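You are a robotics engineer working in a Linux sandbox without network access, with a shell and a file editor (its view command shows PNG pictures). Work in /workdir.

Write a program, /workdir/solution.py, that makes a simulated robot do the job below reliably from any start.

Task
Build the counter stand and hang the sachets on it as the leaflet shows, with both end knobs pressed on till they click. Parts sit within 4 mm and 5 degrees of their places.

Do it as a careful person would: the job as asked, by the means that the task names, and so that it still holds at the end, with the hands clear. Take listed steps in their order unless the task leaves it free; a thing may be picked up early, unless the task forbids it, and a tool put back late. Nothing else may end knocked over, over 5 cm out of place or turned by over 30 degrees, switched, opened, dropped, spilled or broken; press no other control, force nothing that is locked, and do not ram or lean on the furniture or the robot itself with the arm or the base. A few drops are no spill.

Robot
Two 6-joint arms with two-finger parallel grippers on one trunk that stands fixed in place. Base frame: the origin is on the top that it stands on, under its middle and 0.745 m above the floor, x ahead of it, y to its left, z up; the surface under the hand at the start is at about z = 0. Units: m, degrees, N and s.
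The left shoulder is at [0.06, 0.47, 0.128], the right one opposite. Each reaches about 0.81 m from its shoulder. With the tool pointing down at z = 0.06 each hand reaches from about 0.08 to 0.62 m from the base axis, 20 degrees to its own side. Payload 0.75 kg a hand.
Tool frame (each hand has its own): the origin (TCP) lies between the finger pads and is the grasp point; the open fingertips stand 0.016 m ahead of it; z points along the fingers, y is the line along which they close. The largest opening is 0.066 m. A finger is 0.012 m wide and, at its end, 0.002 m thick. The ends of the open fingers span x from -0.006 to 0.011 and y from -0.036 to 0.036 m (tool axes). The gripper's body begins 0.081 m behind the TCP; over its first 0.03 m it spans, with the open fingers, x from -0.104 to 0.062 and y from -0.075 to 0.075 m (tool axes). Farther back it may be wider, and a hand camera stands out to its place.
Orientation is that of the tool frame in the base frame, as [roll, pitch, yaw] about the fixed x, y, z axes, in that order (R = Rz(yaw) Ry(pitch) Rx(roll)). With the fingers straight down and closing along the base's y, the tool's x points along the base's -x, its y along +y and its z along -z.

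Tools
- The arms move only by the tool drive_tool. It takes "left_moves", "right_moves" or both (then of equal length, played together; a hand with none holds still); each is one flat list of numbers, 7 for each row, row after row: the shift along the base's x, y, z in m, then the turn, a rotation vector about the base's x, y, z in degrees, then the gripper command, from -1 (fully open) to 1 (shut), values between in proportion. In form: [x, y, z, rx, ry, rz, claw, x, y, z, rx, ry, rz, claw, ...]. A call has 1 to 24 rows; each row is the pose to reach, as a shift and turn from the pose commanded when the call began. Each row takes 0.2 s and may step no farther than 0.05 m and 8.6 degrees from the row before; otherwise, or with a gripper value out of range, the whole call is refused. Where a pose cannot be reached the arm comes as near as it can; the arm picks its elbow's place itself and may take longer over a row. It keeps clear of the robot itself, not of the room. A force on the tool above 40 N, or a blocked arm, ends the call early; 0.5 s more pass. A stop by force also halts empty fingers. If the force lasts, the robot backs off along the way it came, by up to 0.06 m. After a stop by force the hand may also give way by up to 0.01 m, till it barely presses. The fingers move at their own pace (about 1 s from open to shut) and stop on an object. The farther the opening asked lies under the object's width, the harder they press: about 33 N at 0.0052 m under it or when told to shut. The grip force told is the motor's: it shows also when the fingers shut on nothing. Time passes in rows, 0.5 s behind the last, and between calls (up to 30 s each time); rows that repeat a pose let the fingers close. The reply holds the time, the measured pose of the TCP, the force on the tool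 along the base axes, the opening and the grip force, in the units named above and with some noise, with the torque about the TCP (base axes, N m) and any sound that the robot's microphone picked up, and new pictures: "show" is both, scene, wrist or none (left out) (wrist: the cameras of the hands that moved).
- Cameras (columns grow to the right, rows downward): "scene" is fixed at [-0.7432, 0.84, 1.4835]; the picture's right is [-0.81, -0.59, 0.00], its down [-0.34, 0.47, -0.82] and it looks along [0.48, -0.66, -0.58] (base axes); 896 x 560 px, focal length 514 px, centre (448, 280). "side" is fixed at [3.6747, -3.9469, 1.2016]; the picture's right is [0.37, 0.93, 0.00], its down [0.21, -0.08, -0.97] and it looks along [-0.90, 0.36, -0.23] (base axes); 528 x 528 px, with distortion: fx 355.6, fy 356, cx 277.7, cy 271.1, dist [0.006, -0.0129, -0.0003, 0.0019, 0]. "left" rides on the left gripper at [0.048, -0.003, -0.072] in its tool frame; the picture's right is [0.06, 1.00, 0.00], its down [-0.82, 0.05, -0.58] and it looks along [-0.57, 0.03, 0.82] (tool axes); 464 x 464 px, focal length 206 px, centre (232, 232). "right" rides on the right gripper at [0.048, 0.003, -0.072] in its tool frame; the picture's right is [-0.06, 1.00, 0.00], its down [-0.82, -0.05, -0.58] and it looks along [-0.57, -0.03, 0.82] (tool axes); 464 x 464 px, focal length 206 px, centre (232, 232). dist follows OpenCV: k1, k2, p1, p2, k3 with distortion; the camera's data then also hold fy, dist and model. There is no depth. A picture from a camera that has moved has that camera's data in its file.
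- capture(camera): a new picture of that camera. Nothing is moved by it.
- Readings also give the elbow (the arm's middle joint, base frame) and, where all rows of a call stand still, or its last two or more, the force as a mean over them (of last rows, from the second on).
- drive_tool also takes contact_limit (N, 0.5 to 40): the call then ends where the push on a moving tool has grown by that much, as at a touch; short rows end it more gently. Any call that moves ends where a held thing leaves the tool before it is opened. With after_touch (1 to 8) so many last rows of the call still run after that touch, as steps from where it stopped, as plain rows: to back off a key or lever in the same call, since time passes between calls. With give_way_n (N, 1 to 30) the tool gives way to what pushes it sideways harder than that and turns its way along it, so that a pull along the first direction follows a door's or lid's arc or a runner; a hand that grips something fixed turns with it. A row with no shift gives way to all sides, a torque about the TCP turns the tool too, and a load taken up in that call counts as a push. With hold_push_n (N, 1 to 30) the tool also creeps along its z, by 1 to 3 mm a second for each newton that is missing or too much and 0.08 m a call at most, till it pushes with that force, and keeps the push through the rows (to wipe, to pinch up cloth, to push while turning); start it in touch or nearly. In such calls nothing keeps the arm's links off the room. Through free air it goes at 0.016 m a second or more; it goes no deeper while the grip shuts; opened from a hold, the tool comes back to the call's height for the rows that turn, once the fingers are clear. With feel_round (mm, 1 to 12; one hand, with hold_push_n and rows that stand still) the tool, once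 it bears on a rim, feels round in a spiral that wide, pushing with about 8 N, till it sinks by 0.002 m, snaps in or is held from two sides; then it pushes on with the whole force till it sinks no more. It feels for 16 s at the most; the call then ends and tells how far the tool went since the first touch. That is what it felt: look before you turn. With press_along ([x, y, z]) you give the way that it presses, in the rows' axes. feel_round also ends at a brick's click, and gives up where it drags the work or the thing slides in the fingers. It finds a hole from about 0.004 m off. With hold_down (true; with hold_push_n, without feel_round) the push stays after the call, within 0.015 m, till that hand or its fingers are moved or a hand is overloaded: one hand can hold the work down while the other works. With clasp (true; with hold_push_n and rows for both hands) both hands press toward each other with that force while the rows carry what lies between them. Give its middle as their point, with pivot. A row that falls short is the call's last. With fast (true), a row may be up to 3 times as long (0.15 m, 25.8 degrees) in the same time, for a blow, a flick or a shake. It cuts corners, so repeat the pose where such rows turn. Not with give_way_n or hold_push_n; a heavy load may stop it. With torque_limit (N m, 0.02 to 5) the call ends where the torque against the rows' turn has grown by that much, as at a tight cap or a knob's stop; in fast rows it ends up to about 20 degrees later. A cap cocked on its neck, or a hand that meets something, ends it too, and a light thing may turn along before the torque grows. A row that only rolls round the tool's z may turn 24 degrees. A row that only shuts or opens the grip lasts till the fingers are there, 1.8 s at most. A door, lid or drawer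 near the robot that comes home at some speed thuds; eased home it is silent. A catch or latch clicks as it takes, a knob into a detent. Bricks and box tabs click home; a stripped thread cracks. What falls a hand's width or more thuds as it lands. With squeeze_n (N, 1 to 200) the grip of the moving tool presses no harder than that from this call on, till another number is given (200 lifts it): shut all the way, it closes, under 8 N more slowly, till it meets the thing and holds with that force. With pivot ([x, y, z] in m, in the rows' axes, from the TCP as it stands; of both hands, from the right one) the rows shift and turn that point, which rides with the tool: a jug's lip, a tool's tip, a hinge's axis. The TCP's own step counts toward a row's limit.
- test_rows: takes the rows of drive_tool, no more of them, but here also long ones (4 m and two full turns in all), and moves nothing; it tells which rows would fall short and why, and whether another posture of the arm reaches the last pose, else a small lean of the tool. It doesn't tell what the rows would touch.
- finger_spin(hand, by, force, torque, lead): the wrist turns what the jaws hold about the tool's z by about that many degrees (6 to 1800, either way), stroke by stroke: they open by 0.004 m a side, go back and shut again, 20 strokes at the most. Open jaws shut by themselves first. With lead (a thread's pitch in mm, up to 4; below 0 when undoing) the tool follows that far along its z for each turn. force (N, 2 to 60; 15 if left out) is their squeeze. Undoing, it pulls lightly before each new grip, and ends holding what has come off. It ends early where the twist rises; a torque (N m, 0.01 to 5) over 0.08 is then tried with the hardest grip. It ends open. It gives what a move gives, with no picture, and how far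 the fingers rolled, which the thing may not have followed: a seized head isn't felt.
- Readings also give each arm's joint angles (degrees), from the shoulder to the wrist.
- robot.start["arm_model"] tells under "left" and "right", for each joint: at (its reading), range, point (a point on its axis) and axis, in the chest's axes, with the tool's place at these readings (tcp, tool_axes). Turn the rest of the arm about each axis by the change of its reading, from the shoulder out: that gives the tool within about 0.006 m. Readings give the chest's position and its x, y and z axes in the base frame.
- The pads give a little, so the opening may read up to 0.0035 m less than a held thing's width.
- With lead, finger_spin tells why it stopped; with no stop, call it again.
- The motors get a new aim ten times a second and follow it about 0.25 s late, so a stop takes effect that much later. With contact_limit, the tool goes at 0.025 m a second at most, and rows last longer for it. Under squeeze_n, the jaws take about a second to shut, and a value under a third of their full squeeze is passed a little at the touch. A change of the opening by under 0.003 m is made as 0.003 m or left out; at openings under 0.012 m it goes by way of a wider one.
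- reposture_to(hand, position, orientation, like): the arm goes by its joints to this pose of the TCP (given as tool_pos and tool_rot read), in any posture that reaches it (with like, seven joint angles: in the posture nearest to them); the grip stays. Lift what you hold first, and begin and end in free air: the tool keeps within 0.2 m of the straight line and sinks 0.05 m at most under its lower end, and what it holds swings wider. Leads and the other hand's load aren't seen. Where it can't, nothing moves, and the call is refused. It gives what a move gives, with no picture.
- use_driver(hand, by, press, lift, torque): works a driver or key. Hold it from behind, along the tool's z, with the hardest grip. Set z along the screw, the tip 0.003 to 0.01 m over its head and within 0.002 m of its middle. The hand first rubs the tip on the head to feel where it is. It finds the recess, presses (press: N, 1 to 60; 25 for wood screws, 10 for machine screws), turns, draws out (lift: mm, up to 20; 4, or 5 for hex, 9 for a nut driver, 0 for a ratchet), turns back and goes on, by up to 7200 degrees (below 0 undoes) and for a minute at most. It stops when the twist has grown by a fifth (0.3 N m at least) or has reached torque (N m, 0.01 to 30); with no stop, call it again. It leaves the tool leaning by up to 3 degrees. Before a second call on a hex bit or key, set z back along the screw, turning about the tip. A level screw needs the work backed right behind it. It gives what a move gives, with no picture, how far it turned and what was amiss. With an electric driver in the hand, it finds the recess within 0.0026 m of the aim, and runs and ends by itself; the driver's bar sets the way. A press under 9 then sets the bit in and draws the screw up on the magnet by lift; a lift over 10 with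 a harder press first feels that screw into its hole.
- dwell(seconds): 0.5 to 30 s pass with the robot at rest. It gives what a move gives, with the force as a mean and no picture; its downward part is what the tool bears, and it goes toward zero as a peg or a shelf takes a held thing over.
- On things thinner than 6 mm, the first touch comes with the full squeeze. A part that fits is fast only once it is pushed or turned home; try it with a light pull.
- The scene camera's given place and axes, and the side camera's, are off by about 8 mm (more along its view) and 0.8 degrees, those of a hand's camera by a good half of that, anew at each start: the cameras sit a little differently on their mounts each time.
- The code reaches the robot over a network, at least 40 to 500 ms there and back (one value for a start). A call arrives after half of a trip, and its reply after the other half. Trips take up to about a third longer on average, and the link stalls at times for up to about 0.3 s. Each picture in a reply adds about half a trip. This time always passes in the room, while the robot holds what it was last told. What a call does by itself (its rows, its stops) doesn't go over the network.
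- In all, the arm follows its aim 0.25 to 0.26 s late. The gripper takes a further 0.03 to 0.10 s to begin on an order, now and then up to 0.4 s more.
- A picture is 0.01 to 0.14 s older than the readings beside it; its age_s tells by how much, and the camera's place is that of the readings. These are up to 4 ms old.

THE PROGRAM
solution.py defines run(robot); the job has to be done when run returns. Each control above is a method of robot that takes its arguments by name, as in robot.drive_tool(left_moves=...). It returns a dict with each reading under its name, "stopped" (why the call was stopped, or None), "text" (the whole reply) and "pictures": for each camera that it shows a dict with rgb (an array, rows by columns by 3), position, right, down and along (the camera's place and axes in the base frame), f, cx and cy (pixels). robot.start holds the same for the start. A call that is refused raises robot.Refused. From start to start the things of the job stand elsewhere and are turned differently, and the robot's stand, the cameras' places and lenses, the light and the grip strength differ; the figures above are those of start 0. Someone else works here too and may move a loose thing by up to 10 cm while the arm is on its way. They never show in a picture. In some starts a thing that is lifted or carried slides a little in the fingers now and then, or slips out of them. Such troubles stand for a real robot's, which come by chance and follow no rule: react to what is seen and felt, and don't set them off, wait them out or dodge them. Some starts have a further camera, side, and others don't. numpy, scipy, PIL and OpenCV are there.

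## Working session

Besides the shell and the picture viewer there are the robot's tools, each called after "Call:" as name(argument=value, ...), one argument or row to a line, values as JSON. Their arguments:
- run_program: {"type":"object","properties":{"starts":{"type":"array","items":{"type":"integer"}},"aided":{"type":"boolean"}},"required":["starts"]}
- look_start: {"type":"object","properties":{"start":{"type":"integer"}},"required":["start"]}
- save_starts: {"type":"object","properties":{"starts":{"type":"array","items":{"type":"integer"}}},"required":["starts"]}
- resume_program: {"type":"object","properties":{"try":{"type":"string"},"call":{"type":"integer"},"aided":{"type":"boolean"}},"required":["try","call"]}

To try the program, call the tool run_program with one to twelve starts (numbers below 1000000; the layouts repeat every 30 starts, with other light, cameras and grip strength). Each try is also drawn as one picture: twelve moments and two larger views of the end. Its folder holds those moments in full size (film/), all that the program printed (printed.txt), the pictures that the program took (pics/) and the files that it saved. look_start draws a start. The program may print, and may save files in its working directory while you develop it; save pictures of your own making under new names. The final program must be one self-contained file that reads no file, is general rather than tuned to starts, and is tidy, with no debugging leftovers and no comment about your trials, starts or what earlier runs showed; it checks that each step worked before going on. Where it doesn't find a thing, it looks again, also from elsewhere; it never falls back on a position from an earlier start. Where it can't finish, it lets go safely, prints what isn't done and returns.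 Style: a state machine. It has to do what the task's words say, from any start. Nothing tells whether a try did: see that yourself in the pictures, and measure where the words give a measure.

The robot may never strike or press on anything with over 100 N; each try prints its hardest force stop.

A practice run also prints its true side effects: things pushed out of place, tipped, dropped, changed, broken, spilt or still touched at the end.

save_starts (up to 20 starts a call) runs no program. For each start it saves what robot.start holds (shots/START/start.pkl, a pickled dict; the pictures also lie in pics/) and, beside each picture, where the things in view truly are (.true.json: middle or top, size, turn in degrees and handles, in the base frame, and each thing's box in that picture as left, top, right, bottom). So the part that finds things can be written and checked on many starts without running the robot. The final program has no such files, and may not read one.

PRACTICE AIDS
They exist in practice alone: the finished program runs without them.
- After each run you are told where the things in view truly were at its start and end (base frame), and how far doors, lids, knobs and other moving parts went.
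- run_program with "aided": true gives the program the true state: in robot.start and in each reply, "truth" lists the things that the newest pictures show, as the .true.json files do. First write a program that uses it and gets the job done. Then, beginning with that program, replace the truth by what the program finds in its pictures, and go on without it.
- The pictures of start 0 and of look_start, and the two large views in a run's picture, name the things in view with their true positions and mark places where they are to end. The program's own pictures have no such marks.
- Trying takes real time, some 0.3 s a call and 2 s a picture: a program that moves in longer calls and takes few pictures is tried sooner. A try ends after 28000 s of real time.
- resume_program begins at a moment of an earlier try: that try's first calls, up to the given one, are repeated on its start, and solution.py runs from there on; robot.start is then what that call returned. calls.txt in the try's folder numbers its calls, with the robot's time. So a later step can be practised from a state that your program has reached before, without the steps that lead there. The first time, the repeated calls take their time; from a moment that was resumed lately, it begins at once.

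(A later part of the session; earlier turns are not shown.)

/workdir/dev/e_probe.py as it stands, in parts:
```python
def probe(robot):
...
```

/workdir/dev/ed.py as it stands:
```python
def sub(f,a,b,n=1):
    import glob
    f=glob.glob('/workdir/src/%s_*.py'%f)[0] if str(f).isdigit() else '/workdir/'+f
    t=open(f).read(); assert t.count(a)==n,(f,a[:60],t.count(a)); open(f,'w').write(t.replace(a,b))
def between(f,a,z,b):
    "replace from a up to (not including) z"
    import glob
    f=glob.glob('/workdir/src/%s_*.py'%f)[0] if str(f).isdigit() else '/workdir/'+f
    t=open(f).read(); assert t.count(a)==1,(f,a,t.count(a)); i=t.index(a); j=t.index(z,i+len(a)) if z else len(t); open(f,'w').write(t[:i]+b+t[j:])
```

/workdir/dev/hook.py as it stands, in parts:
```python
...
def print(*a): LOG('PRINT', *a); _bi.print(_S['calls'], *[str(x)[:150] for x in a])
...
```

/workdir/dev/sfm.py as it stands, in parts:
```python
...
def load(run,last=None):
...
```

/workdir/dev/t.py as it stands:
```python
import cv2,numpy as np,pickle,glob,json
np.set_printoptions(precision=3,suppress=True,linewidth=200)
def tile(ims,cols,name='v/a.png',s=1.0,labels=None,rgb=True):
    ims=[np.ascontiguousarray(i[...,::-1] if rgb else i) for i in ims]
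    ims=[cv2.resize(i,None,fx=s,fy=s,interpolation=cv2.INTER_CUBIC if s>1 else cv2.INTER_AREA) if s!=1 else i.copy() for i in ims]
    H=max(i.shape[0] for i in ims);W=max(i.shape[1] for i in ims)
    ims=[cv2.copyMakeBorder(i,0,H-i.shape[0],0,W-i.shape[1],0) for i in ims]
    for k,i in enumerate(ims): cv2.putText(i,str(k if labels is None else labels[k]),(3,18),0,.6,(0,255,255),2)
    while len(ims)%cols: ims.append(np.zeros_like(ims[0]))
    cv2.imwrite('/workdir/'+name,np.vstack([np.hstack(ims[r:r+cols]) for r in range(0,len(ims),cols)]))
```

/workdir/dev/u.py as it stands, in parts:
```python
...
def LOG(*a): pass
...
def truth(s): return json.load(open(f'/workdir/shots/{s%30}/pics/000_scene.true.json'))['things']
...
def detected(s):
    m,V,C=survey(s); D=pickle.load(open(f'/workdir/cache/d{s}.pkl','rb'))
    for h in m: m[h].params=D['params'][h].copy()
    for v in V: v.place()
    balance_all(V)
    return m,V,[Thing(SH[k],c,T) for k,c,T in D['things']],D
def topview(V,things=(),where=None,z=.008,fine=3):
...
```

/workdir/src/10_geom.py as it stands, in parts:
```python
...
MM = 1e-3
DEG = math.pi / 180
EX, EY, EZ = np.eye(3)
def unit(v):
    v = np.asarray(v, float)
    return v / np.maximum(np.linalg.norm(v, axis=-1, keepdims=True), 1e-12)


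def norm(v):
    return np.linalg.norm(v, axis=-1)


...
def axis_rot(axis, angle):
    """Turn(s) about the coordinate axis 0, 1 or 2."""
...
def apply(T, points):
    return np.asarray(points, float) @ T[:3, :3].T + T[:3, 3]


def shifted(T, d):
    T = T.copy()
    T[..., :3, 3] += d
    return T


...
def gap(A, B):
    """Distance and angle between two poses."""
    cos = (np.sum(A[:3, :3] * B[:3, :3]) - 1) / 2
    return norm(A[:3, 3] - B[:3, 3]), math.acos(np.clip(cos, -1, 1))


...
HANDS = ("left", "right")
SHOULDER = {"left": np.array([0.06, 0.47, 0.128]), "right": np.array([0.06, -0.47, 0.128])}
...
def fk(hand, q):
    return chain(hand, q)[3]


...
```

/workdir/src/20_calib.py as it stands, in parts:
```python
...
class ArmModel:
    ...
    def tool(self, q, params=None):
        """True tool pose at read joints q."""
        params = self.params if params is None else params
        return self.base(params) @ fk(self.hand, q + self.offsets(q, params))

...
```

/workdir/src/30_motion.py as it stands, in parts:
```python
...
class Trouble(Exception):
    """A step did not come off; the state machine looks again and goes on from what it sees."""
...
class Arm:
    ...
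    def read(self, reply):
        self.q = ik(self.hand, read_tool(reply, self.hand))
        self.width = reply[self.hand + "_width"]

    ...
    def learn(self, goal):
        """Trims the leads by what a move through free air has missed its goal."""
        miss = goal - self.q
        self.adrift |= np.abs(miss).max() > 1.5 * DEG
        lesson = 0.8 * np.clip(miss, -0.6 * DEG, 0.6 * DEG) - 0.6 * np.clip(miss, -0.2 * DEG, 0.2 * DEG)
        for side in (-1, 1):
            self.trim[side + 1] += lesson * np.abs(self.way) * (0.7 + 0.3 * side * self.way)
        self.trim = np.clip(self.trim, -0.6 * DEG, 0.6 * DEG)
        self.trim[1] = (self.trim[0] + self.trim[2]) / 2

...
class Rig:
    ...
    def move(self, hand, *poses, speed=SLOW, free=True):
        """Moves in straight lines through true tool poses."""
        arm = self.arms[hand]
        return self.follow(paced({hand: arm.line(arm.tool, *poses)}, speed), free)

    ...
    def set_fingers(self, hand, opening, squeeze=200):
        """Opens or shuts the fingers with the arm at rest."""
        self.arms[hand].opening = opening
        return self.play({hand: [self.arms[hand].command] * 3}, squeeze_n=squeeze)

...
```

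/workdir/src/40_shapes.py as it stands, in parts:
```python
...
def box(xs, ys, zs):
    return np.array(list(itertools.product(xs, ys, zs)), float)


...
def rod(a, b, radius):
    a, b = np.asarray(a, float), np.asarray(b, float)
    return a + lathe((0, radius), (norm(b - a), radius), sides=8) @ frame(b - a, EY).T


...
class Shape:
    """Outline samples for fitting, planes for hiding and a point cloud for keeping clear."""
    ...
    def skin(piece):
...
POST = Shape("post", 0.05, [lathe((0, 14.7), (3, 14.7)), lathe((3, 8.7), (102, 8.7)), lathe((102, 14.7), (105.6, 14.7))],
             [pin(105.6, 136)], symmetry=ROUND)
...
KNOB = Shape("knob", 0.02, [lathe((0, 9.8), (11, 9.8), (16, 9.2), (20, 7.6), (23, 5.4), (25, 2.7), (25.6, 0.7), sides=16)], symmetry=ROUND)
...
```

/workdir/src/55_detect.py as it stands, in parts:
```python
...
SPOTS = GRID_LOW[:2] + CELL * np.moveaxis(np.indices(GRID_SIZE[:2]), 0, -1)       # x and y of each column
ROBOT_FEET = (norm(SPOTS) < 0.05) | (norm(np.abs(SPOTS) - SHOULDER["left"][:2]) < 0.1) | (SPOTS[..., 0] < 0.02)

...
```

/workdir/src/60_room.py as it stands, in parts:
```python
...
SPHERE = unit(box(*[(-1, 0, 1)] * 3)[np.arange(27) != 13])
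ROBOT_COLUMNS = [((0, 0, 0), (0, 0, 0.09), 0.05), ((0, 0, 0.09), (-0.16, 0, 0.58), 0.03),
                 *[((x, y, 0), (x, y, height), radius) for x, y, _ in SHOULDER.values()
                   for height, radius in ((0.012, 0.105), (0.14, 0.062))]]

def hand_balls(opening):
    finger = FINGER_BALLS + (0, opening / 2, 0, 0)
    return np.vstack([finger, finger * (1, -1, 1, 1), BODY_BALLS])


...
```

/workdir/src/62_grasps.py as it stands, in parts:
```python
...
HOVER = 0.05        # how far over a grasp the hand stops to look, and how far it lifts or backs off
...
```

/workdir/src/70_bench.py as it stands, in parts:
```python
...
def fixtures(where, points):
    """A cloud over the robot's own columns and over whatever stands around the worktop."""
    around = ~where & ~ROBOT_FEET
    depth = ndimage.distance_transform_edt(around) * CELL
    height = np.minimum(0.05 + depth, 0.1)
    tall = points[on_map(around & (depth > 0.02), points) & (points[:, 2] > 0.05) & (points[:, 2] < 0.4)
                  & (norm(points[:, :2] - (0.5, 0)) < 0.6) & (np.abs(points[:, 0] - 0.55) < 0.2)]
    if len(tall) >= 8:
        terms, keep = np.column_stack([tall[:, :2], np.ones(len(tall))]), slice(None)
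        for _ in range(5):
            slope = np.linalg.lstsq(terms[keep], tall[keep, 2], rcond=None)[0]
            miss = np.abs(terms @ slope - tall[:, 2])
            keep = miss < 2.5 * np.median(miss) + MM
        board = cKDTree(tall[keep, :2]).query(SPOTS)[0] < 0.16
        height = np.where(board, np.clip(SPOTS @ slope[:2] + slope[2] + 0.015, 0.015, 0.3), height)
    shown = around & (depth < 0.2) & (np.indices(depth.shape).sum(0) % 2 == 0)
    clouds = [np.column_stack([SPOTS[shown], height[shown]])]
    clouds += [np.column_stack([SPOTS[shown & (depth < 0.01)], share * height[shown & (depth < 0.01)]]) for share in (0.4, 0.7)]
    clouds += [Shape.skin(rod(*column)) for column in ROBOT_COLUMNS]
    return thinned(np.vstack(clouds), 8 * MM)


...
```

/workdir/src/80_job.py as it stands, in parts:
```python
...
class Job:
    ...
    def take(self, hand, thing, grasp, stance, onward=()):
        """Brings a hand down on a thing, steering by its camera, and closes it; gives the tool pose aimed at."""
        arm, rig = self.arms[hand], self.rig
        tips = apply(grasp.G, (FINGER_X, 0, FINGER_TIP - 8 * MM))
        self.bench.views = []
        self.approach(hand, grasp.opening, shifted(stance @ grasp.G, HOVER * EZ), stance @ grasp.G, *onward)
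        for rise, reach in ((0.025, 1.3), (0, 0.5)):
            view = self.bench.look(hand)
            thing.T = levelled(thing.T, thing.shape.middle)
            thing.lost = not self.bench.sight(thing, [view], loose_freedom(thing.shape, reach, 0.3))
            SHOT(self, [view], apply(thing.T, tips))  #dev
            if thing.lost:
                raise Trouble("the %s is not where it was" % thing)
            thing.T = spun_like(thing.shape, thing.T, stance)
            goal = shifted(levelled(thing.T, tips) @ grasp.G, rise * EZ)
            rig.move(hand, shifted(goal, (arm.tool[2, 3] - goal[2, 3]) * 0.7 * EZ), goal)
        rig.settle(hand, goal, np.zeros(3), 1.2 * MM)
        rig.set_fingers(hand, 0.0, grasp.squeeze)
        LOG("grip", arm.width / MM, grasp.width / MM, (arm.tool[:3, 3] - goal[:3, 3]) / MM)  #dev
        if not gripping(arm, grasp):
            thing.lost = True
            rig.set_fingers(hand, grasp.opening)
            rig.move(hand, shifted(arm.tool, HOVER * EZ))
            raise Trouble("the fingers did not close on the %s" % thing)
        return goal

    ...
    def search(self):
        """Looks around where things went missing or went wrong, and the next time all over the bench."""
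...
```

View /workdir/v/a.png

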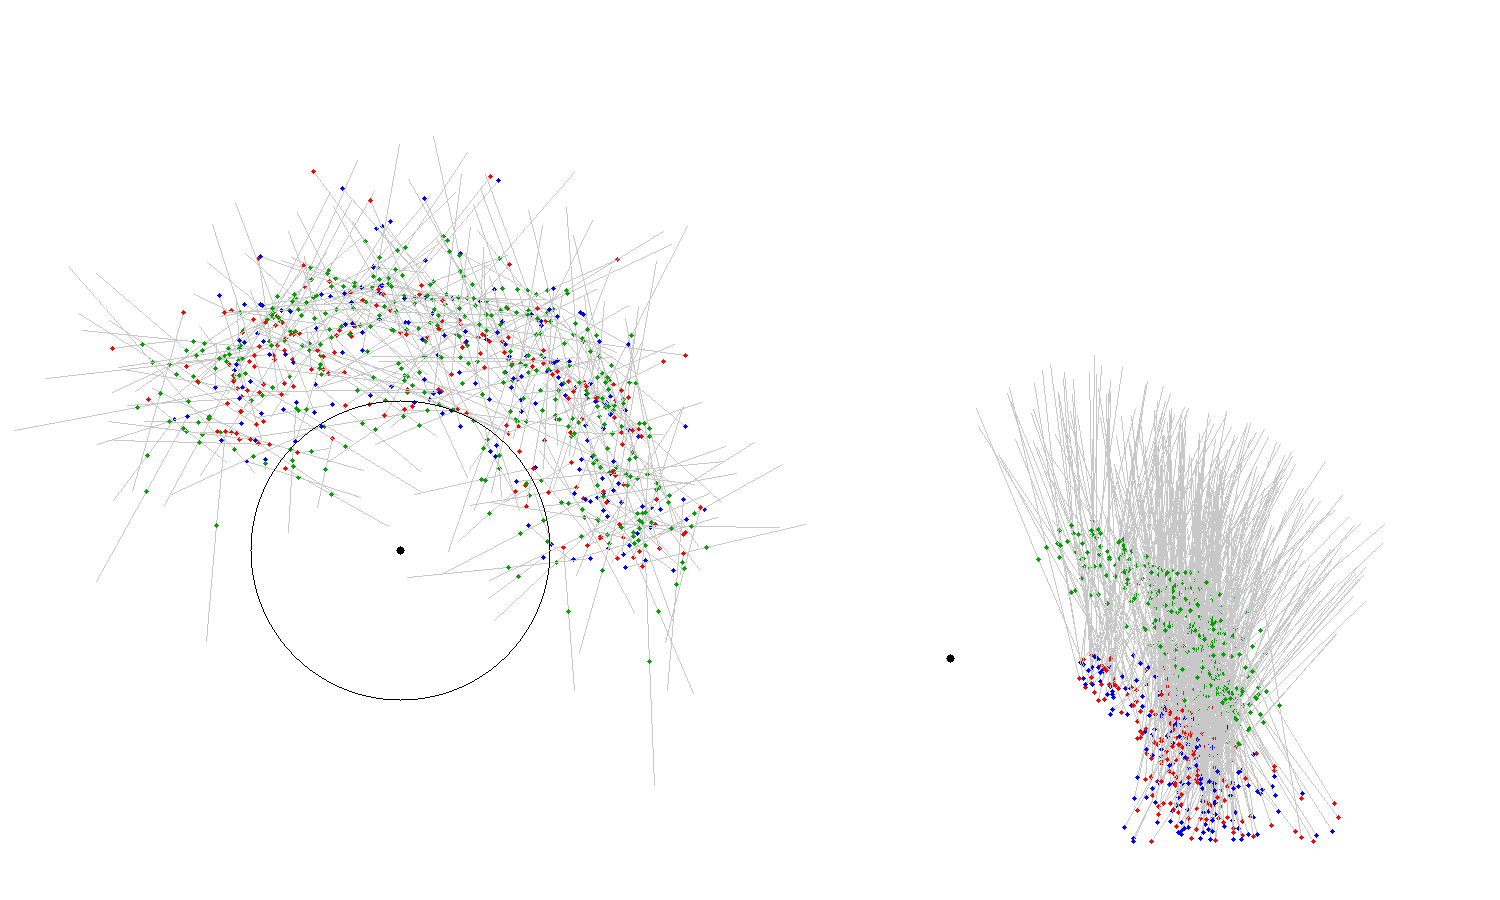

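```bash
cd /workdir && cat > /tmp/e3.py <<'E'
exec(open('/workdir/dev/u.py').read())
import re
from scipy.optimize import least_squares
L=pickle.load(open('runs/025_start7/probe.pkl','rb'))
TT=[];SS=[];HH=[]
for h,P,t in L:
    m=re.search(r'short: row ([\d, ]+) \(row \d+: (.*?); short by ([\d.]+) m and ([\d.]+)',t)
    if not m: continue
    rows=[int(x) for x in m[1].split(',')]
    if rows[0]<3 or 'body' not in m[2]: continue
    T=shifted(P[rows[0]-1],-SHOULDER[h]*(1,1,0))
    if h=='right': M=np.diag([1,-1,1,1.]); T=M@T@M
    T[:3,3]/=MM; TT.append(T); SS.append(float(m[3])/MM); HH.append(h)
TT=np.array(TT); SS=np.array(SS)
def model(x,K,M):
    b=x[:4*K].reshape(K,4); hb=x[4*K:].reshape(M,3)   # hand: x,z,r
    C=np.einsum('nij,mj->nmi',TT[:,:3,:3],np.column_stack([hb[:,0],0*hb[:,0],hb[:,1]]))+TT[:,None,:3,3]
    d=norm(C[:,:,None]-b[None,None,:,:3])-hb[None,:,None,2]-b[None,None,:,3]
    return d.reshape(len(TT),-1).min(1)
rng=np.random.default_rng(0); np.set_printoptions(suppress=True,linewidth=200)
for K,M in ((3,3),(5,3),(7,4)):
  best=None
  for it in range(14):
    b=np.column_stack([rng.uniform(-20,60,K),rng.uniform(-80,140,K),rng.uniform(10,70,K),rng.uniform(50,90,K)]); b[0]=(0,0,110,50)
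    hb=np.column_stack([np.zeros(M),np.linspace(-15,-170,M),np.linspace(30,55,M)])
    x0=np.r_[b.ravel(),hb.ravel()]
    r=least_squares(lambda x:np.r_[model(x,K,M)+SS,0.01*(x-x0)],x0,loss='soft_l1',f_scale=1.5,max_nfev=60)
    if best is None or r.cost<best.cost: best=r
  e=model(best.x,K,M)+SS; print(K,M,'err',np.round(np.percentile(e,[0,5,25,75,95,100]),1)); print(best.x[:4*K].reshape(K,4).round().tolist(),best.x[4*K:].reshape(M,3).round().tolist(),flush=True)
E
python /tmp/e3.py
```

```text
3 3 err [-31.2 -18.2  -5.6   5.6  13.5  20.4]
[[11.0, -13.0, 26.0, 108.0], [-9.0, 57.0, 54.0, 65.0], [71.0, 43.0, 70.0, 39.0]] [[-7.0, -33.0, 49.0], [-6.0, -72.0, 68.0], [-70.0, -130.0, 39.0]]
5 3 err [-34.7 -18.7  -5.7   4.5  13.1  21.3]
[[7.0, -6.0, 107.0, 66.0], [-32.0, 68.0, 54.0, 90.0], [85.0, 65.0, 90.0, 29.0], [26.0, -38.0, 44.0, 95.0], [82.0, 2.0, 62.0, 55.0]] [[-4.0, -29.0, 31.0], [-7.0, -79.0, 51.0], [-50.0, -114.0, 30.0]]
7 4 err [-34.6 -18.6  -5.8   4.4  12.9  21.4]
[[6.0, -6.0, 106.0, 66.0], [6.0, -16.0, 46.0, 54.0], [84.0, 65.0, 90.0, 29.0], [27.0, -38.0, 44.0, 94.0], [-9.0, 111.0, 34.0, 29.0], [-18.0, 65.0, 55.0, 83.0], [82.0, 3.0, 63.0, 54.0]] [[-4.0, -30.0, 31.0], [-7.0, -79.0, 51.0], [-52.0, -115.0, 30.0], [-11.0, -174.0, 46.0]]
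```

```bash
cd /workdir && cat > /tmp/e4.py <<'E'
exec(open('/tmp/e3.py').read().split('def model')[0])
np.set_printoptions(suppress=True,linewidth=200)
Bl=hand_balls(.066)/MM
C=np.einsum('nij,mj->nmi',TT[:,:3,:3],Bl[:,:3])+TT[:,None,:3,3]
def sd(C,x):
    R=axis_rot(2,x[6]*DEG); Q=C@R
    lo=np.array([-200,x[1],-50]); hi=np.array([x[0],x[2],x[3]])
    return norm(np.maximum(np.maximum(lo-Q,Q-hi),0))
def model(x):
    return np.minimum((sd(C,x)-Bl[:,3]).min(1)-x[4],(norm(C-(0,0,x[7]))-Bl[:,3]).min(1)-x[5])
for x0 in ([100,-100,200,70,10,40,0,128],[60,-60,200,50,40,40,0,128],[100,-100,200,20,10,60,10,60]):
    r=least_squares(lambda x:model(x)+SS,np.array(x0,float),loss='soft_l1'); e=model(r.x)+SS; print(r.x.round(),np.round(np.percentile(e,[0,5,25,75,95,100]),1))
# general: hand spheres with y
def model2(x,M):
    hb=x[8:].reshape(M,4); hb=np.vstack([hb,hb*(1,-1,1,1)])
    C=np.einsum('nij,mj->nmi',TT[:,:3,:3],hb[:,:3])+TT[:,None,:3,3]
    return np.minimum((sd(C,x)-hb[:,3]).min(1)-x[4],(norm(C-(0,0,x[7]))-hb[:,3]).min(1)-x[5])
x0=np.r_[r.x,np.ravel([(3,40,0,15),(3,45,-50,30),(0,55,-90,25),(-90,0,-120,30),(45,0,-86,20),(0,0,-180,45)])]
r=least_squares(lambda x:np.r_[model2(x,6)+SS,.01*(x-x0)],x0,loss='soft_l1'); e=model2(r.x,6)+SS; print(r.x[:8].round(),r.x[8:].reshape(-1,4).round().tolist(),np.round(np.percentile(e,[0,5,25,75,95,100]),1))
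for h in HANDS: print(h,np.round(np.percentile(e[np.array(HH)==h],[0,5,25,75,95,100]),1))
E
python /tmp/e4.py
```

```text
[ 110. -110.   97.   99.   -1.   72.   -5.   81.] [-26.4 -11.4  -4.4   3.2   9.3  22.5]
[ 110. -103.   92.   90.    1.   72.    3.   84.] [-28.4 -10.9  -4.    3.7   9.1  22.3]
[ 117. -126.  165.   63.    1.  121.   -4.   23.] [-28.3 -16.9  -6.1   4.7  13.8  24.8]
[ 156. -106.  163.  109.  -56.  130.  -11.   29.] [[-1.0, 33.0, -26.0, 17.0], [-4.0, 69.0, -68.0, 0.0], [1.0, 38.0, -70.0, 28.0], [-69.0, -17.0, -118.0, 15.0], [47.0, -0.0, -102.0, 13.0], [-0.0, -0.0, -180.0, 45.0]] [-22.4 -11.5  -4.4   4.7  14.6  28.1]
left [-18.  -11.7  -4.1   5.4  12.6  28.1]
right [-22.4 -10.6  -5.1   4.2  14.7  26.8]
```

```bash
cd /workdir && cat > /tmp/e5.py <<'E'
exec(open('/tmp/e3.py').read().split('def model')[0])
np.set_printoptions(suppress=True,linewidth=200)
U=box(*[np.linspace(0,1,5)]*3); U=U[np.sum((U==0)|(U==1),1)>=2]
def sd(Q,lo,hi):
    d=np.maximum(lo-Q,Q-hi); return norm(np.maximum(d,0))+np.minimum(d.max(-1),0)
az=np.arctan2(*(TT[:,:3,3]-199.7*TT[:,:3,2])[:,1::-1].T)
def parts(x):
    hb=x[8:].reshape(-1,5); out=[]
    for b in hb:
        P=np.array([b[0],-b[2],b[3]])+U*np.array([b[1]-b[0],2*b[2],b[4]-b[3]])
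        C=np.einsum('nij,mj->nmi',TT[:,:3,:3],P)+TT[:,None,:3,3]
        out.append(sd(C,np.array([-x[0],-x[1],-100]),np.array([x[0],x[2],x[3]])).min(1)-x[4])
        Q=np.einsum('nji,nmj->nmi',axis_rot(2,az),C)
        out.append(sd(Q,np.array([-x[5],-x[6],0]),np.array([x[5],x[6],x[7]])).min(1)-x[4])
    return np.array(out)
x0=np.r_[100,100,200,79,10,50,50,160,np.ravel([(-30,36,60,-77,16),(-25,25,75,-102,-77),(-120,18,26,-140,-99),(22,62,22,-100,-70),(-38,38,38,-225,-140)])].astype(float)
r=least_squares(lambda x:np.r_[parts(x).min(0)+SS,.02*(x-x0)],x0,loss='soft_l1',max_nfev=40); e=parts(r.x).min(0)+SS; print(r.x[:8].round(),r.x[8:].reshape(-1,5).round().tolist(),np.round(np.percentile(e,[0,5,25,75,95,100]),1)); print(np.bincount(parts(r.x).argmin(0)))
E
python /tmp/e5.py
```

```text
[100.  98. 194.  91.  -7.  46.  48. 166.] [[-25.0, 26.0, 52.0, -81.0, 7.0], [-21.0, 14.0, 94.0, -118.0, -53.0], [-112.0, 18.0, 18.0, -157.0, -84.0], [22.0, 54.0, 45.0, -111.0, -70.0], [-38.0, 59.0, 51.0, -224.0, -140.0]] [-57.5 -18.   -4.9   4.8  13.1  21. ]
[201  33  52  24  13   9  14  13   1   2]
```

```bash
cd /workdir && cat > /tmp/e6.py <<'E'
exec(open('/tmp/e4.py').read().split('for x0 in')[0])
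x=np.array([110,-110,200,99,0,72,0,81.]); r=least_squares(lambda x:model(x)+SS,x,loss='soft_l1'); x=r.x; print(x.round()); e=model(x)+SS
print('corr with short',np.corrcoef(e,SS)[0,1])
az=np.arctan2(TT[:,1,3],TT[:,0,3])/DEG; rad=unit(TT[:,:3,3]*(1,1,0))
for name,f in (('az',az),('z',TT[:,2,3]),('leanout',np.sum(TT[:,:3,2]*rad,1)*57),('xrad',np.sum(TT[:,:3,0]*rad,1)*100),('yrad',np.abs(np.sum(TT[:,:3,1]*rad,1))*100)):
    o=np.argsort(f); print(name,[(int(np.median(f[k])),int(np.median(e[k])),int(e[k].std())) for k in np.array_split(o,9)])
rows=[]
for f in glob.glob('/workdir/runs/02[2-9]*/err.txt'):
    for l in open(f):
        w=l.split(); v=np.array(w[2:],float); h=w[1]; T=shifted(fk(h,(v[24:30]-v[6:12])*DEG),-SHOULDER[h]*(1,1,0))
        if h=='right': M=np.diag([1,-1,1,1.]); T=M@T@M
        T[:3,3]/=MM; Bl=hand_balls(.045)/MM; C=apply(T,Bl[:,:3])[None]; g=model(x)[0]
        if g<25: rows.append((round(g),f.split('/')[3][4:],w[0],round(np.abs(v[6:12]).max(),1)))
print('blocked',sorted(r[0] for r in rows if r[3]>2)); print('free',sorted(r for r in rows if r[3]<1.2)[:30])
E
python /tmp/e6.py | sed 's/np.float64//g'
```

```text
[ 110. -111.  136.   99.   -1.   79.   -4.   67.]
corr with short 0.44011950506110004
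az [(-86, 0, 6), (-65, 0, 5), (-48, 0, 5), (-34, 0, 4), (-17, 0, 6), (0, 0, 8), (17, 0, 6), (33, 0, 7), (49, 0, 6)]
z [(11, -6, 4), (27, -3, 5), (40, -4, 6), (49, -3, 5), (63, 0, 4), (75, 1, 2), (90, 4, 4), (103, 3, 4), (120, 1, 7)]
leanout [(-28, 2, 5), (-17, 0, 4), (-8, 0, 4), (-2, 0, 4), (0, 0, 4), (3, 0, 5), (9, 0, 6), (17, -1, 7), (27, -5, 11)]
xrad [(-91, 0, 4), (-76, 0, 5), (-62, 2, 5), (-45, 0, 5), (-19, 0, 4), (4, 0, 5), (32, 0, 5), (62, 0, 8), (79, 0, 9)]
yrad [(18, 0, 6), (40, -3, 9), (56, 1, 6), (67, 0, 7), (75, 1, 5), (84, 0, 5), (91, 0, 5), (96, 0, 3), (99, -2, 5)]
blocked [-17, -15, -15, -14, -14, -14, -13, -13, -13, -13, -13, -13, -12, -12, -12, -12, -12, -12, -12, -12, -12, -12, -12, -12, -12, -12, -12, -12, -12, -12, -12, -12, -12, -12, -12, -12, -12, -12, -12, -11, -10, -10, -10, -10, -10, -9, -9, -9, -9, -9, -9, -8, -7, -7, -7, -6, -6, -6, -6, -2, -2, -1, -1, 0, 0, 0, 0, 0, 0, 0, 1, 1, 1, 1, 1, 1, 1, 1, 1, 1, 2, 2, 2, 2, 2, 2, 2, 2, 2, 2, 2, 12, 22]
free [(-13, 'start6', '805', (0.3)), (-13, 'start8', '132', (0.4)), (-13, 'start8', '727', (0.5)), (-13, 'start8', '729', (0.2)), (-12, 'start11', '376', (0.2)), (-12, 'start11', '399', (0.7)), (-12, 'start11', '471', (0.2)), (-12, 'start24', '111', (0.4)), (-12, 'start24', '113', (0.7)), (-12, 'start24', '114', (0.7)), (-12, 'start24', '115', (0.6)), (-12, 'start24', '116', (0.6)), (-12, 'start6', '683', (0.3)), (-12, 'start6', '706', (0.3)), (-12, 'start6', '753', (0.3)), (-12, 'start8', '728', (0.3)), (-9, 'start11', '397', (0.1)), (-9, 'start11', '421', (0.6)), (-9, 'start11', '444', (0.2)), (-9, 'start11', '469', (0.4)), (-9, 'start8', '647', (0.3)), (-8, 'start6', '727', (0.8)), (-8, 'start6', '803', (0.7)), (-7, 'start11', '374', (0.3)), (-7, 'start24', '109', (0.8)), (-7, 'start6', '681', (0.5)), (-6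, 'start8', '645', (0.4)), (-4, 'start17', '684', (0.5)), (-4, 'start8', '704', (0.2)), (-3, 'start17', '685', (0.3))]
```

```bash
cd /workdir && cat > /tmp/e.py <<'E'
exec(open('/workdir/dev/u.py').read())
ims=[]
for s in (2,6):
    m,V,th,D=detected(s); im=topview(V,th,D['where'],fine=2); ims.append(im)
    print(s,[(str(t),np.round(t.middle/MM).astype(int).tolist(),t.upright) for t in th if t.shape in (POST,KNOB)],[(r['name'],r['centre']) for r in truth(s) if 'post' in r['name']])
cv2.imwrite('v/a.png',cv2.resize(np.vstack(ims),None,fx=1.6,fy=1.6)[...,::-1])
E
python /tmp/e.py
```

```text
2 [('black post', [253, 83, 75], np.True_), ('black post', [110, -562, 11], np.False_), ('chrome post', [273, 191, 76], np.True_), ('chrome post', [280, -276, 68], np.True_), ('gold knob', [253, -348, 16], np.True_), ('gold knob', [171, 239, 13], np.True_)] [('post', [0.233, 0.074, 0.076]), ('post', [0.259, -0.264, 0.076]), ('post', [0.261, 0.18, 0.076]), ('post', [0.279, -0.332, 0.076])]
6 [('black post', [254, -281, 76], np.True_), ('black post', [268, 110, 75], np.True_), ('chrome post', [284, 334, 76], np.True_), ('chrome post', [281, -395, 76], np.True_), ('gold knob', [338, -518, 19], np.True_), ('gold knob', [215, 317, 11], np.True_)] [('post', [0.261, 0.11, 0.076]), ('post', [0.245, -0.278, 0.076]), ('post', [0.278, 0.334, 0.076]), ('post', [0.272, -0.393, 0.076])]
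```

View /workdir/v/a.png

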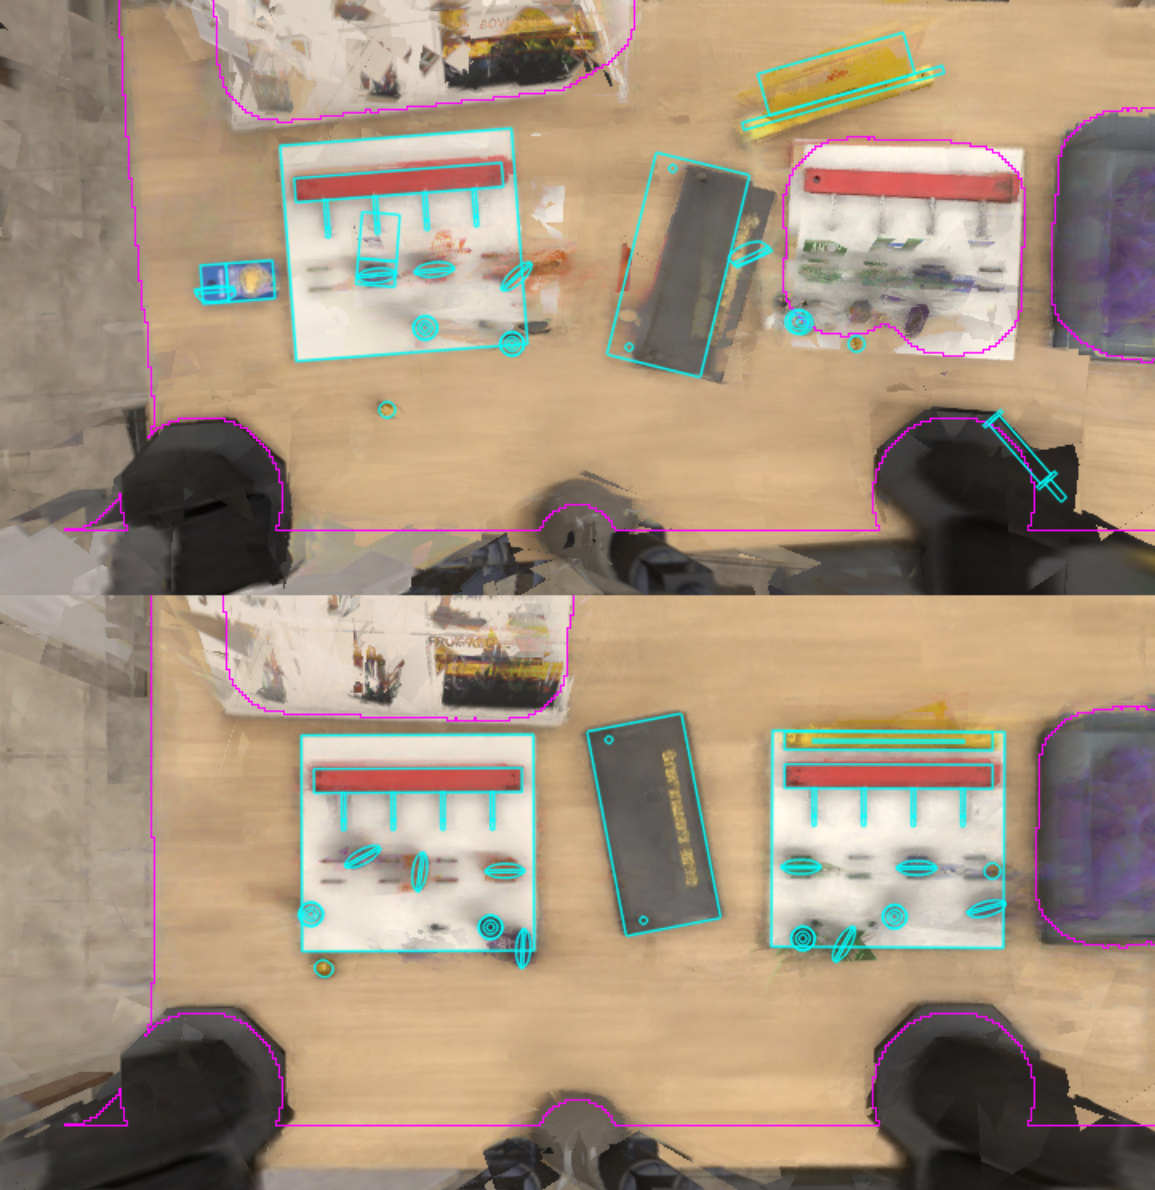

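```bash
cd /workdir && python - <<'E'
exec(open('dev/ed.py').read())
between(60,'ROBOT_COLUMNS = ','\n\ndef hand_balls','''ROBOT_BODY = [rod((0, 0, 0), (0, 0, 0.09), 0.05), rod((0, 0, 0.09), (-0.16, 0, 0.58), 0.03),
              *[rod(shoulder * (1, 1, 0), shoulder + 0.012 * EZ, 0.062) for shoulder in SHOULDER.values()],
              *[box((-0.04, 0.162), (side * 0.368, side * 0.66), (0, 0.092)) for side in (1, -1)]]     # what the arms won't enter
''')
sub(70,"clouds += [Shape.skin(rod(*column)) for column in ROBOT_COLUMNS]","clouds += [Shape.skin(piece) for piece in ROBOT_BODY]")
sub(70,"over the robot's own columns","over the robot's own body")
sub(55,'''ROBOT_FEET = (norm(SPOTS) < 0.05) | (norm(np.abs(SPOTS) - SHOULDER["left"][:2]) < 0.1) | (SPOTS[..., 0] < 0.02)''',
'''ROBOT_FEET = ((norm(SPOTS) < 0.05) | (norm(np.abs(SPOTS) - SHOULDER["left"][:2]) < 0.1)
              | (SPOTS[..., 0] < np.where(np.abs(SPOTS[..., 1]) > SHOULDER["left"][1], 0.135, 0.02)))''')
sub(30,'''        self.adrift |= np.abs(miss).max() > 1.5 * DEG
''','''        self.adrift |= np.abs(miss).max() > 1.5 * DEG
        if np.abs(miss).max() > 3 * DEG:
            return
''')
sub(80,'''        rig.set_fingers(hand, 0.0, grasp.squeeze)
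        LOG("grip", arm.width / MM, grasp.width / MM, (arm.tool[:3, 3] - goal[:3, 3]) / MM)  #dev
''','''        if gap(arm.tool, goal)[0] > 4.5 * MM:
            self.planner.failures += [self.carry] * 2 * bool(self.carry)
            rig.move(hand, shifted(arm.tool, HOVER * EZ))
            raise Trouble("the %s hand does not get to the %s" % (hand, thing))
        rig.set_fingers(hand, 0.0, grasp.squeeze)
        LOG("grip", arm.width / MM, grasp.width / MM, (arm.tool[:3, 3] - goal[:3, 3]) / MM)  #dev
''')
E
sed -n 67,240p src/20_calib.py; (echo 6 7 11 24 | xargs -P2 -n1 python dev/dry.py) 2>&1 | cut -c1-260
```

```text
        self.set_camera(self.tool @ self.model.mount())

    def set_camera(self, T):
        self.T, self.eye, self.R = T, T[:3, 3], T[:3, :3]

    def carry(self, move):
        """Moves the view as a whole."""
        self.tool = move @ self.tool
        self.set_camera(move @ self.T)

    def project(self, points):
        """Pixels and depths of base-frame points."""
        c = (points - self.eye) @ self.R
        return c[..., :2] / np.maximum(c[..., 2:], 5 * MM) * self.f + self.centre, c[..., 2]

    def rays(self, pixels):
        n = (np.asarray(pixels, float) - self.centre) / self.f
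        return unit(np.concatenate([n, np.ones(n.shape[:-1] + (1,))], -1) @ self.R.T)

    def on_plane(self, pixels, z):
        d = self.rays(pixels)
        return self.eye + d * ((z - self.eye[2]) / np.minimum(d[..., 2], -1e-3))[..., None]

    def colours(self, pixels):
        """Balanced colours (0..1) at a two-dimensional array of pixels."""
        samples = cv2.remap(self.rgb, pixels.astype(np.float32), None, cv2.INTER_LINEAR, borderMode=cv2.BORDER_REPLICATE)
        return samples * (self.gain / 255)

    def inside(self, pixels, depth, border=2):
        h, w = self.rgb.shape[:2]
        u, v = pixels[..., 0], pixels[..., 1]
        return (depth > 0.01) & (u >= border) & (v >= border) & (u <= w - 1 - border) & (v <= h - 1 - border)


def steady_dark(views):
    """Per pixel, how bright it gets over the views: only the fingers stay dark."""
    return np.percentile([v.rgb.max(2) for v in views], 80, axis=0).astype(np.float32)


def feature_tracks(views):
    """SIFT tracks as (view index, track index, pixel) per observation."""
    sift = cv2.SIFT_create(900, contrastThreshold=0.012, enable_precise_upscale=True)
    fingers = {h: cv2.dilate((steady_dark([v for v in views if v.hand == h]) < 75).astype(np.uint8),
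                             np.ones((9, 9), np.uint8)) for h in HANDS}
    pixels, descriptors, rays = [], [], []
    for view in views:
        keys, d = sift.detectAndCompute(cv2.cvtColor(view.rgb, cv2.COLOR_RGB2GRAY), 1 - fingers[view.hand])
        pixels.append(np.array([k.pt for k in keys]))
        descriptors.append(np.sqrt(d / d.sum(1, keepdims=True)))
        rays.append(view.rays(pixels[-1]))
    first = np.cumsum([0] + [len(p) for p in pixels])
    links = []
    for a, b in itertools.combinations(range(len(views)), 2):
        A, B = views[a], views[b]
        if A.R[:, 2] @ B.R[:, 2] < 0.35:
            continue
        alike = descriptors[a] @ descriptors[b].T
        i, j = np.arange(len(alike)), alike.argmax(1)
        best, mutual = alike[i, j], alike.max(0)[j] == alike[i, j]
        alike[i, j] = 0
        off_plane = np.abs(np.sum(np.cross(rays[a], rays[b][j]) * unit(A.eye - B.eye), 1))
        keep = mutual & (1 - best < 0.64 * (1 - alike.max(1))) & (off_plane < 0.2)
        i, j = i[keep], j[keep]
        if len(i) < 14:
            continue
        _, inliers = cv2.findEssentialMat((pixels[a][i] - A.centre) / A.f, (pixels[b][j] - B.centre) / B.f,
                                          np.eye(3), cv2.USAC_FAST, 0.99, 1.0 / A.f)
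        if inliers is not None and inliers.sum() >= 12:
            keep = inliers.ravel() > 0
            links.append(np.column_stack([i[keep] + first[a], j[keep] + first[b]]))
    links = np.vstack(links)
    graph = sparse.coo_matrix((np.ones(len(links)), links.T), (first[-1], first[-1]))
    track = connected_components(graph, directed=False)[1]
    owner = np.repeat(np.arange(len(views)), np.diff(first))
    length = np.bincount(track)
    distinct = np.bincount(np.unique(track * len(views) + owner) // len(views))
    keep = ((length >= 3) & (length == distinct))[track]
    return owner[keep], np.unique(track[keep], return_inverse=True)[1], np.vstack(pixels)[keep]


def camera_jacobian(view):
    """How the view's camera shifts and turns with each parameter of its arm."""
    model, columns = view.model, []
    T0 = model.tool(view.q) @ model.mount()
    for step in np.eye(len(model.params)) * 1e-5:
        T = model.tool(view.q, model.params + step) @ model.mount(model.params + step)
        turn = T[:3, :3] @ T0[:3, :3].T
        columns.append(np.r_[T[:3, 3] - T0[:3, 3], turn[2, 1], turn[0, 2], turn[1, 0]] / 1e-5)
    return np.array(columns).T


class Bundle:
    """Fits both arm models to the feature tracks of a set of views."""
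    VIEW_SIGMA = np.r_[[0.15 * MM] * 3, [0.02 * DEG] * 3]
    PIXEL_SIGMA = 0.5

    def __init__(self, models, views):
        self.models, self.views = models, views
        self.owner, self.track, self.pixels = feature_tracks(views)
        self.count = self.track.max() + 1
        some = np.zeros(self.count, int)
        some[self.track] = np.arange(len(self.track))
        self.origin = np.array([views[k].eye for k in self.owner[some]])
        self.bearing = np.array([views[self.owner[i]].rays(self.pixels[i]) for i in some])
        self.nearness = np.full(self.count, 2.0)
        self.noise = np.zeros((len(views), 6))
        self.error = np.zeros(len(self.track))

    def points(self):
        return self.origin + self.bearing / self.nearness[:, None]

    def sure_points(self):
        return self.points()[np.bincount(self.track, self.error) < 0.6 * np.bincount(self.track)]

    def step(self, scale, extra=None):
        """One robust Gauss-Newton step; `extra` adds (Hessian, gradient) on the arm parameters."""
        views, k, t, n, m = self.views, self.owner, self.track, self.count, len(self.views)
        eye = np.array([v.eye for v in views]) + self.noise[:, :3]
        Rt = np.array([rot(e[3:]) @ v.R for v, e in zip(views, self.noise)])[k].swapaxes(1, 2)
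        f, centre = np.array([v.f for v in views])[k, None], np.array([v.centre for v in views])[k]
        u1 = unit(np.cross(self.bearing, (0.3, 0.5, 0.8)))
        u2 = np.cross(self.bearing, u1)
        world = self.bearing[t] + self.nearness[t, None] * (self.origin[t] - eye[k])
        c = (Rt @ world[..., None])[..., 0]
        z = np.maximum(c[:, 2:], 0.05)
        miss = c[:, :2] / z * f + centre - self.pixels
        self.error = norm(miss)
        weight = 1 / np.sqrt(1 + (self.error[:, None] / scale) ** 2) / self.PIXEL_SIGMA
        J = np.concatenate([np.broadcast_to(np.eye(2), (len(k), 2, 2)), -(c[:, :2] / z)[..., None]], 2)
        J = J @ Rt * (f / z * weight)[..., None]
        miss = (miss * weight)[..., None]
        Jc = np.concatenate([-J * self.nearness[t, None, None], J @ skew(world)], 2)
        Jp = J @ np.stack([u1[t], u2[t], self.origin[t] - eye[k]], 2)

        def summed(index, size, values):
            total = np.zeros((size,) + values.shape[1:])
            np.add.at(total, index, values)
            return total

        def diagonal(blocks):
            return sparse.bsr_matrix((blocks, np.arange(len(blocks)), np.arange(len(blocks) + 1))).tocsr()

        JcT, JpT = Jc.swapaxes(1, 2), Jp.swapaxes(1, 2)
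        point_inverse = diagonal(np.linalg.inv(summed(t, n, JpT @ Jp) + np.diag([1, 1, 0.3])))
        point_gradient = summed(t, n, JpT @ miss).ravel()
        rows, columns = np.broadcast_arrays(6 * k[:, None, None] + np.arange(6)[:, None],
                                            3 * t[:, None, None] + np.arange(3))
        mixed = sparse.csr_matrix(((JcT @ Jp).ravel(), (rows.ravel(), columns.ravel())), (6 * m, 3 * n))
        S = (diagonal(summed(k, m, JcT @ Jc)) - mixed @ point_inverse @ mixed.T).toarray()
        g = summed(k, m, JcT @ miss).ravel() - mixed @ (point_inverse @ point_gradient)

        size = len(ArmModel.SIGMA)
        A = np.hstack([np.zeros((6 * m, 2 * size)), np.eye(6 * m)])
        for i, view in enumerate(views):
            at = HANDS.index(view.hand) * size
            A[6 * i:6 * i + 6, at:at + size] = camera_jacobian(view)
        prior = np.r_[ArmModel.SIGMA, ArmModel.SIGMA, np.tile(self.VIEW_SIGMA, m)] ** -2.0
        now = np.r_[self.models["left"].params, self.models["right"].params, self.noise.ravel()]
        H, g = A.T @ S @ A + np.diag(prior), A.T @ g + prior * now
        if extra is not None:
            H[:2 * size, :2 * size] += extra[0]
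            g[:2 * size] += extra[1]
        change = -np.linalg.solve(H, g)
        moved = -(point_inverse @ (point_gradient + mixed.T @ (A @ change))).reshape(n, 3)
        for i, hand in enumerate(HANDS):
            self.models[hand].params += change[i * size:(i + 1) * size]
        self.noise += change[2 * size:].reshape(m, 6)
        self.bearing = unit(self.bearing + u1 * moved[:, :1] + u2 * moved[:, 1:2])
        self.nearness = np.clip(self.nearness + moved[:, 2], 0.05, 15)
        for view in views:
            view.place()


6 n27 440s cpu32 slider(13.0 408,-2,73) Rp>(16,-34):0.0 Rs>(12,-27):0.1 slider(11.0 313,-126,0) slider(12.0 250,-128,-28) slider(4.4 232,-123,-36) slidel(3.5 209,-100,-21) slider(2.5 259,-96,0) Ls>(7,-18):3.3 Lk>(10,-21):3.1
7 n25 463s cpu42 slider(6.6 369,-97,-72) Rp_>(8,10):0.3 slider(5.2 275,22,0) Ls_>(10,10):3.8 Ls_>(8,8):7.1 Rk>(12,13):2.3 Lk_>(12,-8):2.8 Rk_>(12,20):6.6
11 n15 208s cpu18 Rp_>(8,-17):0.3 slider(6.4 343,-203,-71) Lp_>(16,14):0.5 slider(4.3 249,-84,0) Rs_>(7,-11):3.6 Rk>(33,-20):0.3 ## no way was found to do step 5, chrome post
24 n24 392s cpu38 slider(7.1 408,-124,-47) slider(5.2 434,-136,-34) slider(4.4 319,-90,22) slider(2.4 274,-113,0) Rp_>(7,-17):2.7 Rp:0.0!W Ls>(10,-17):3.3 Lk>(12,-19):3.1
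```

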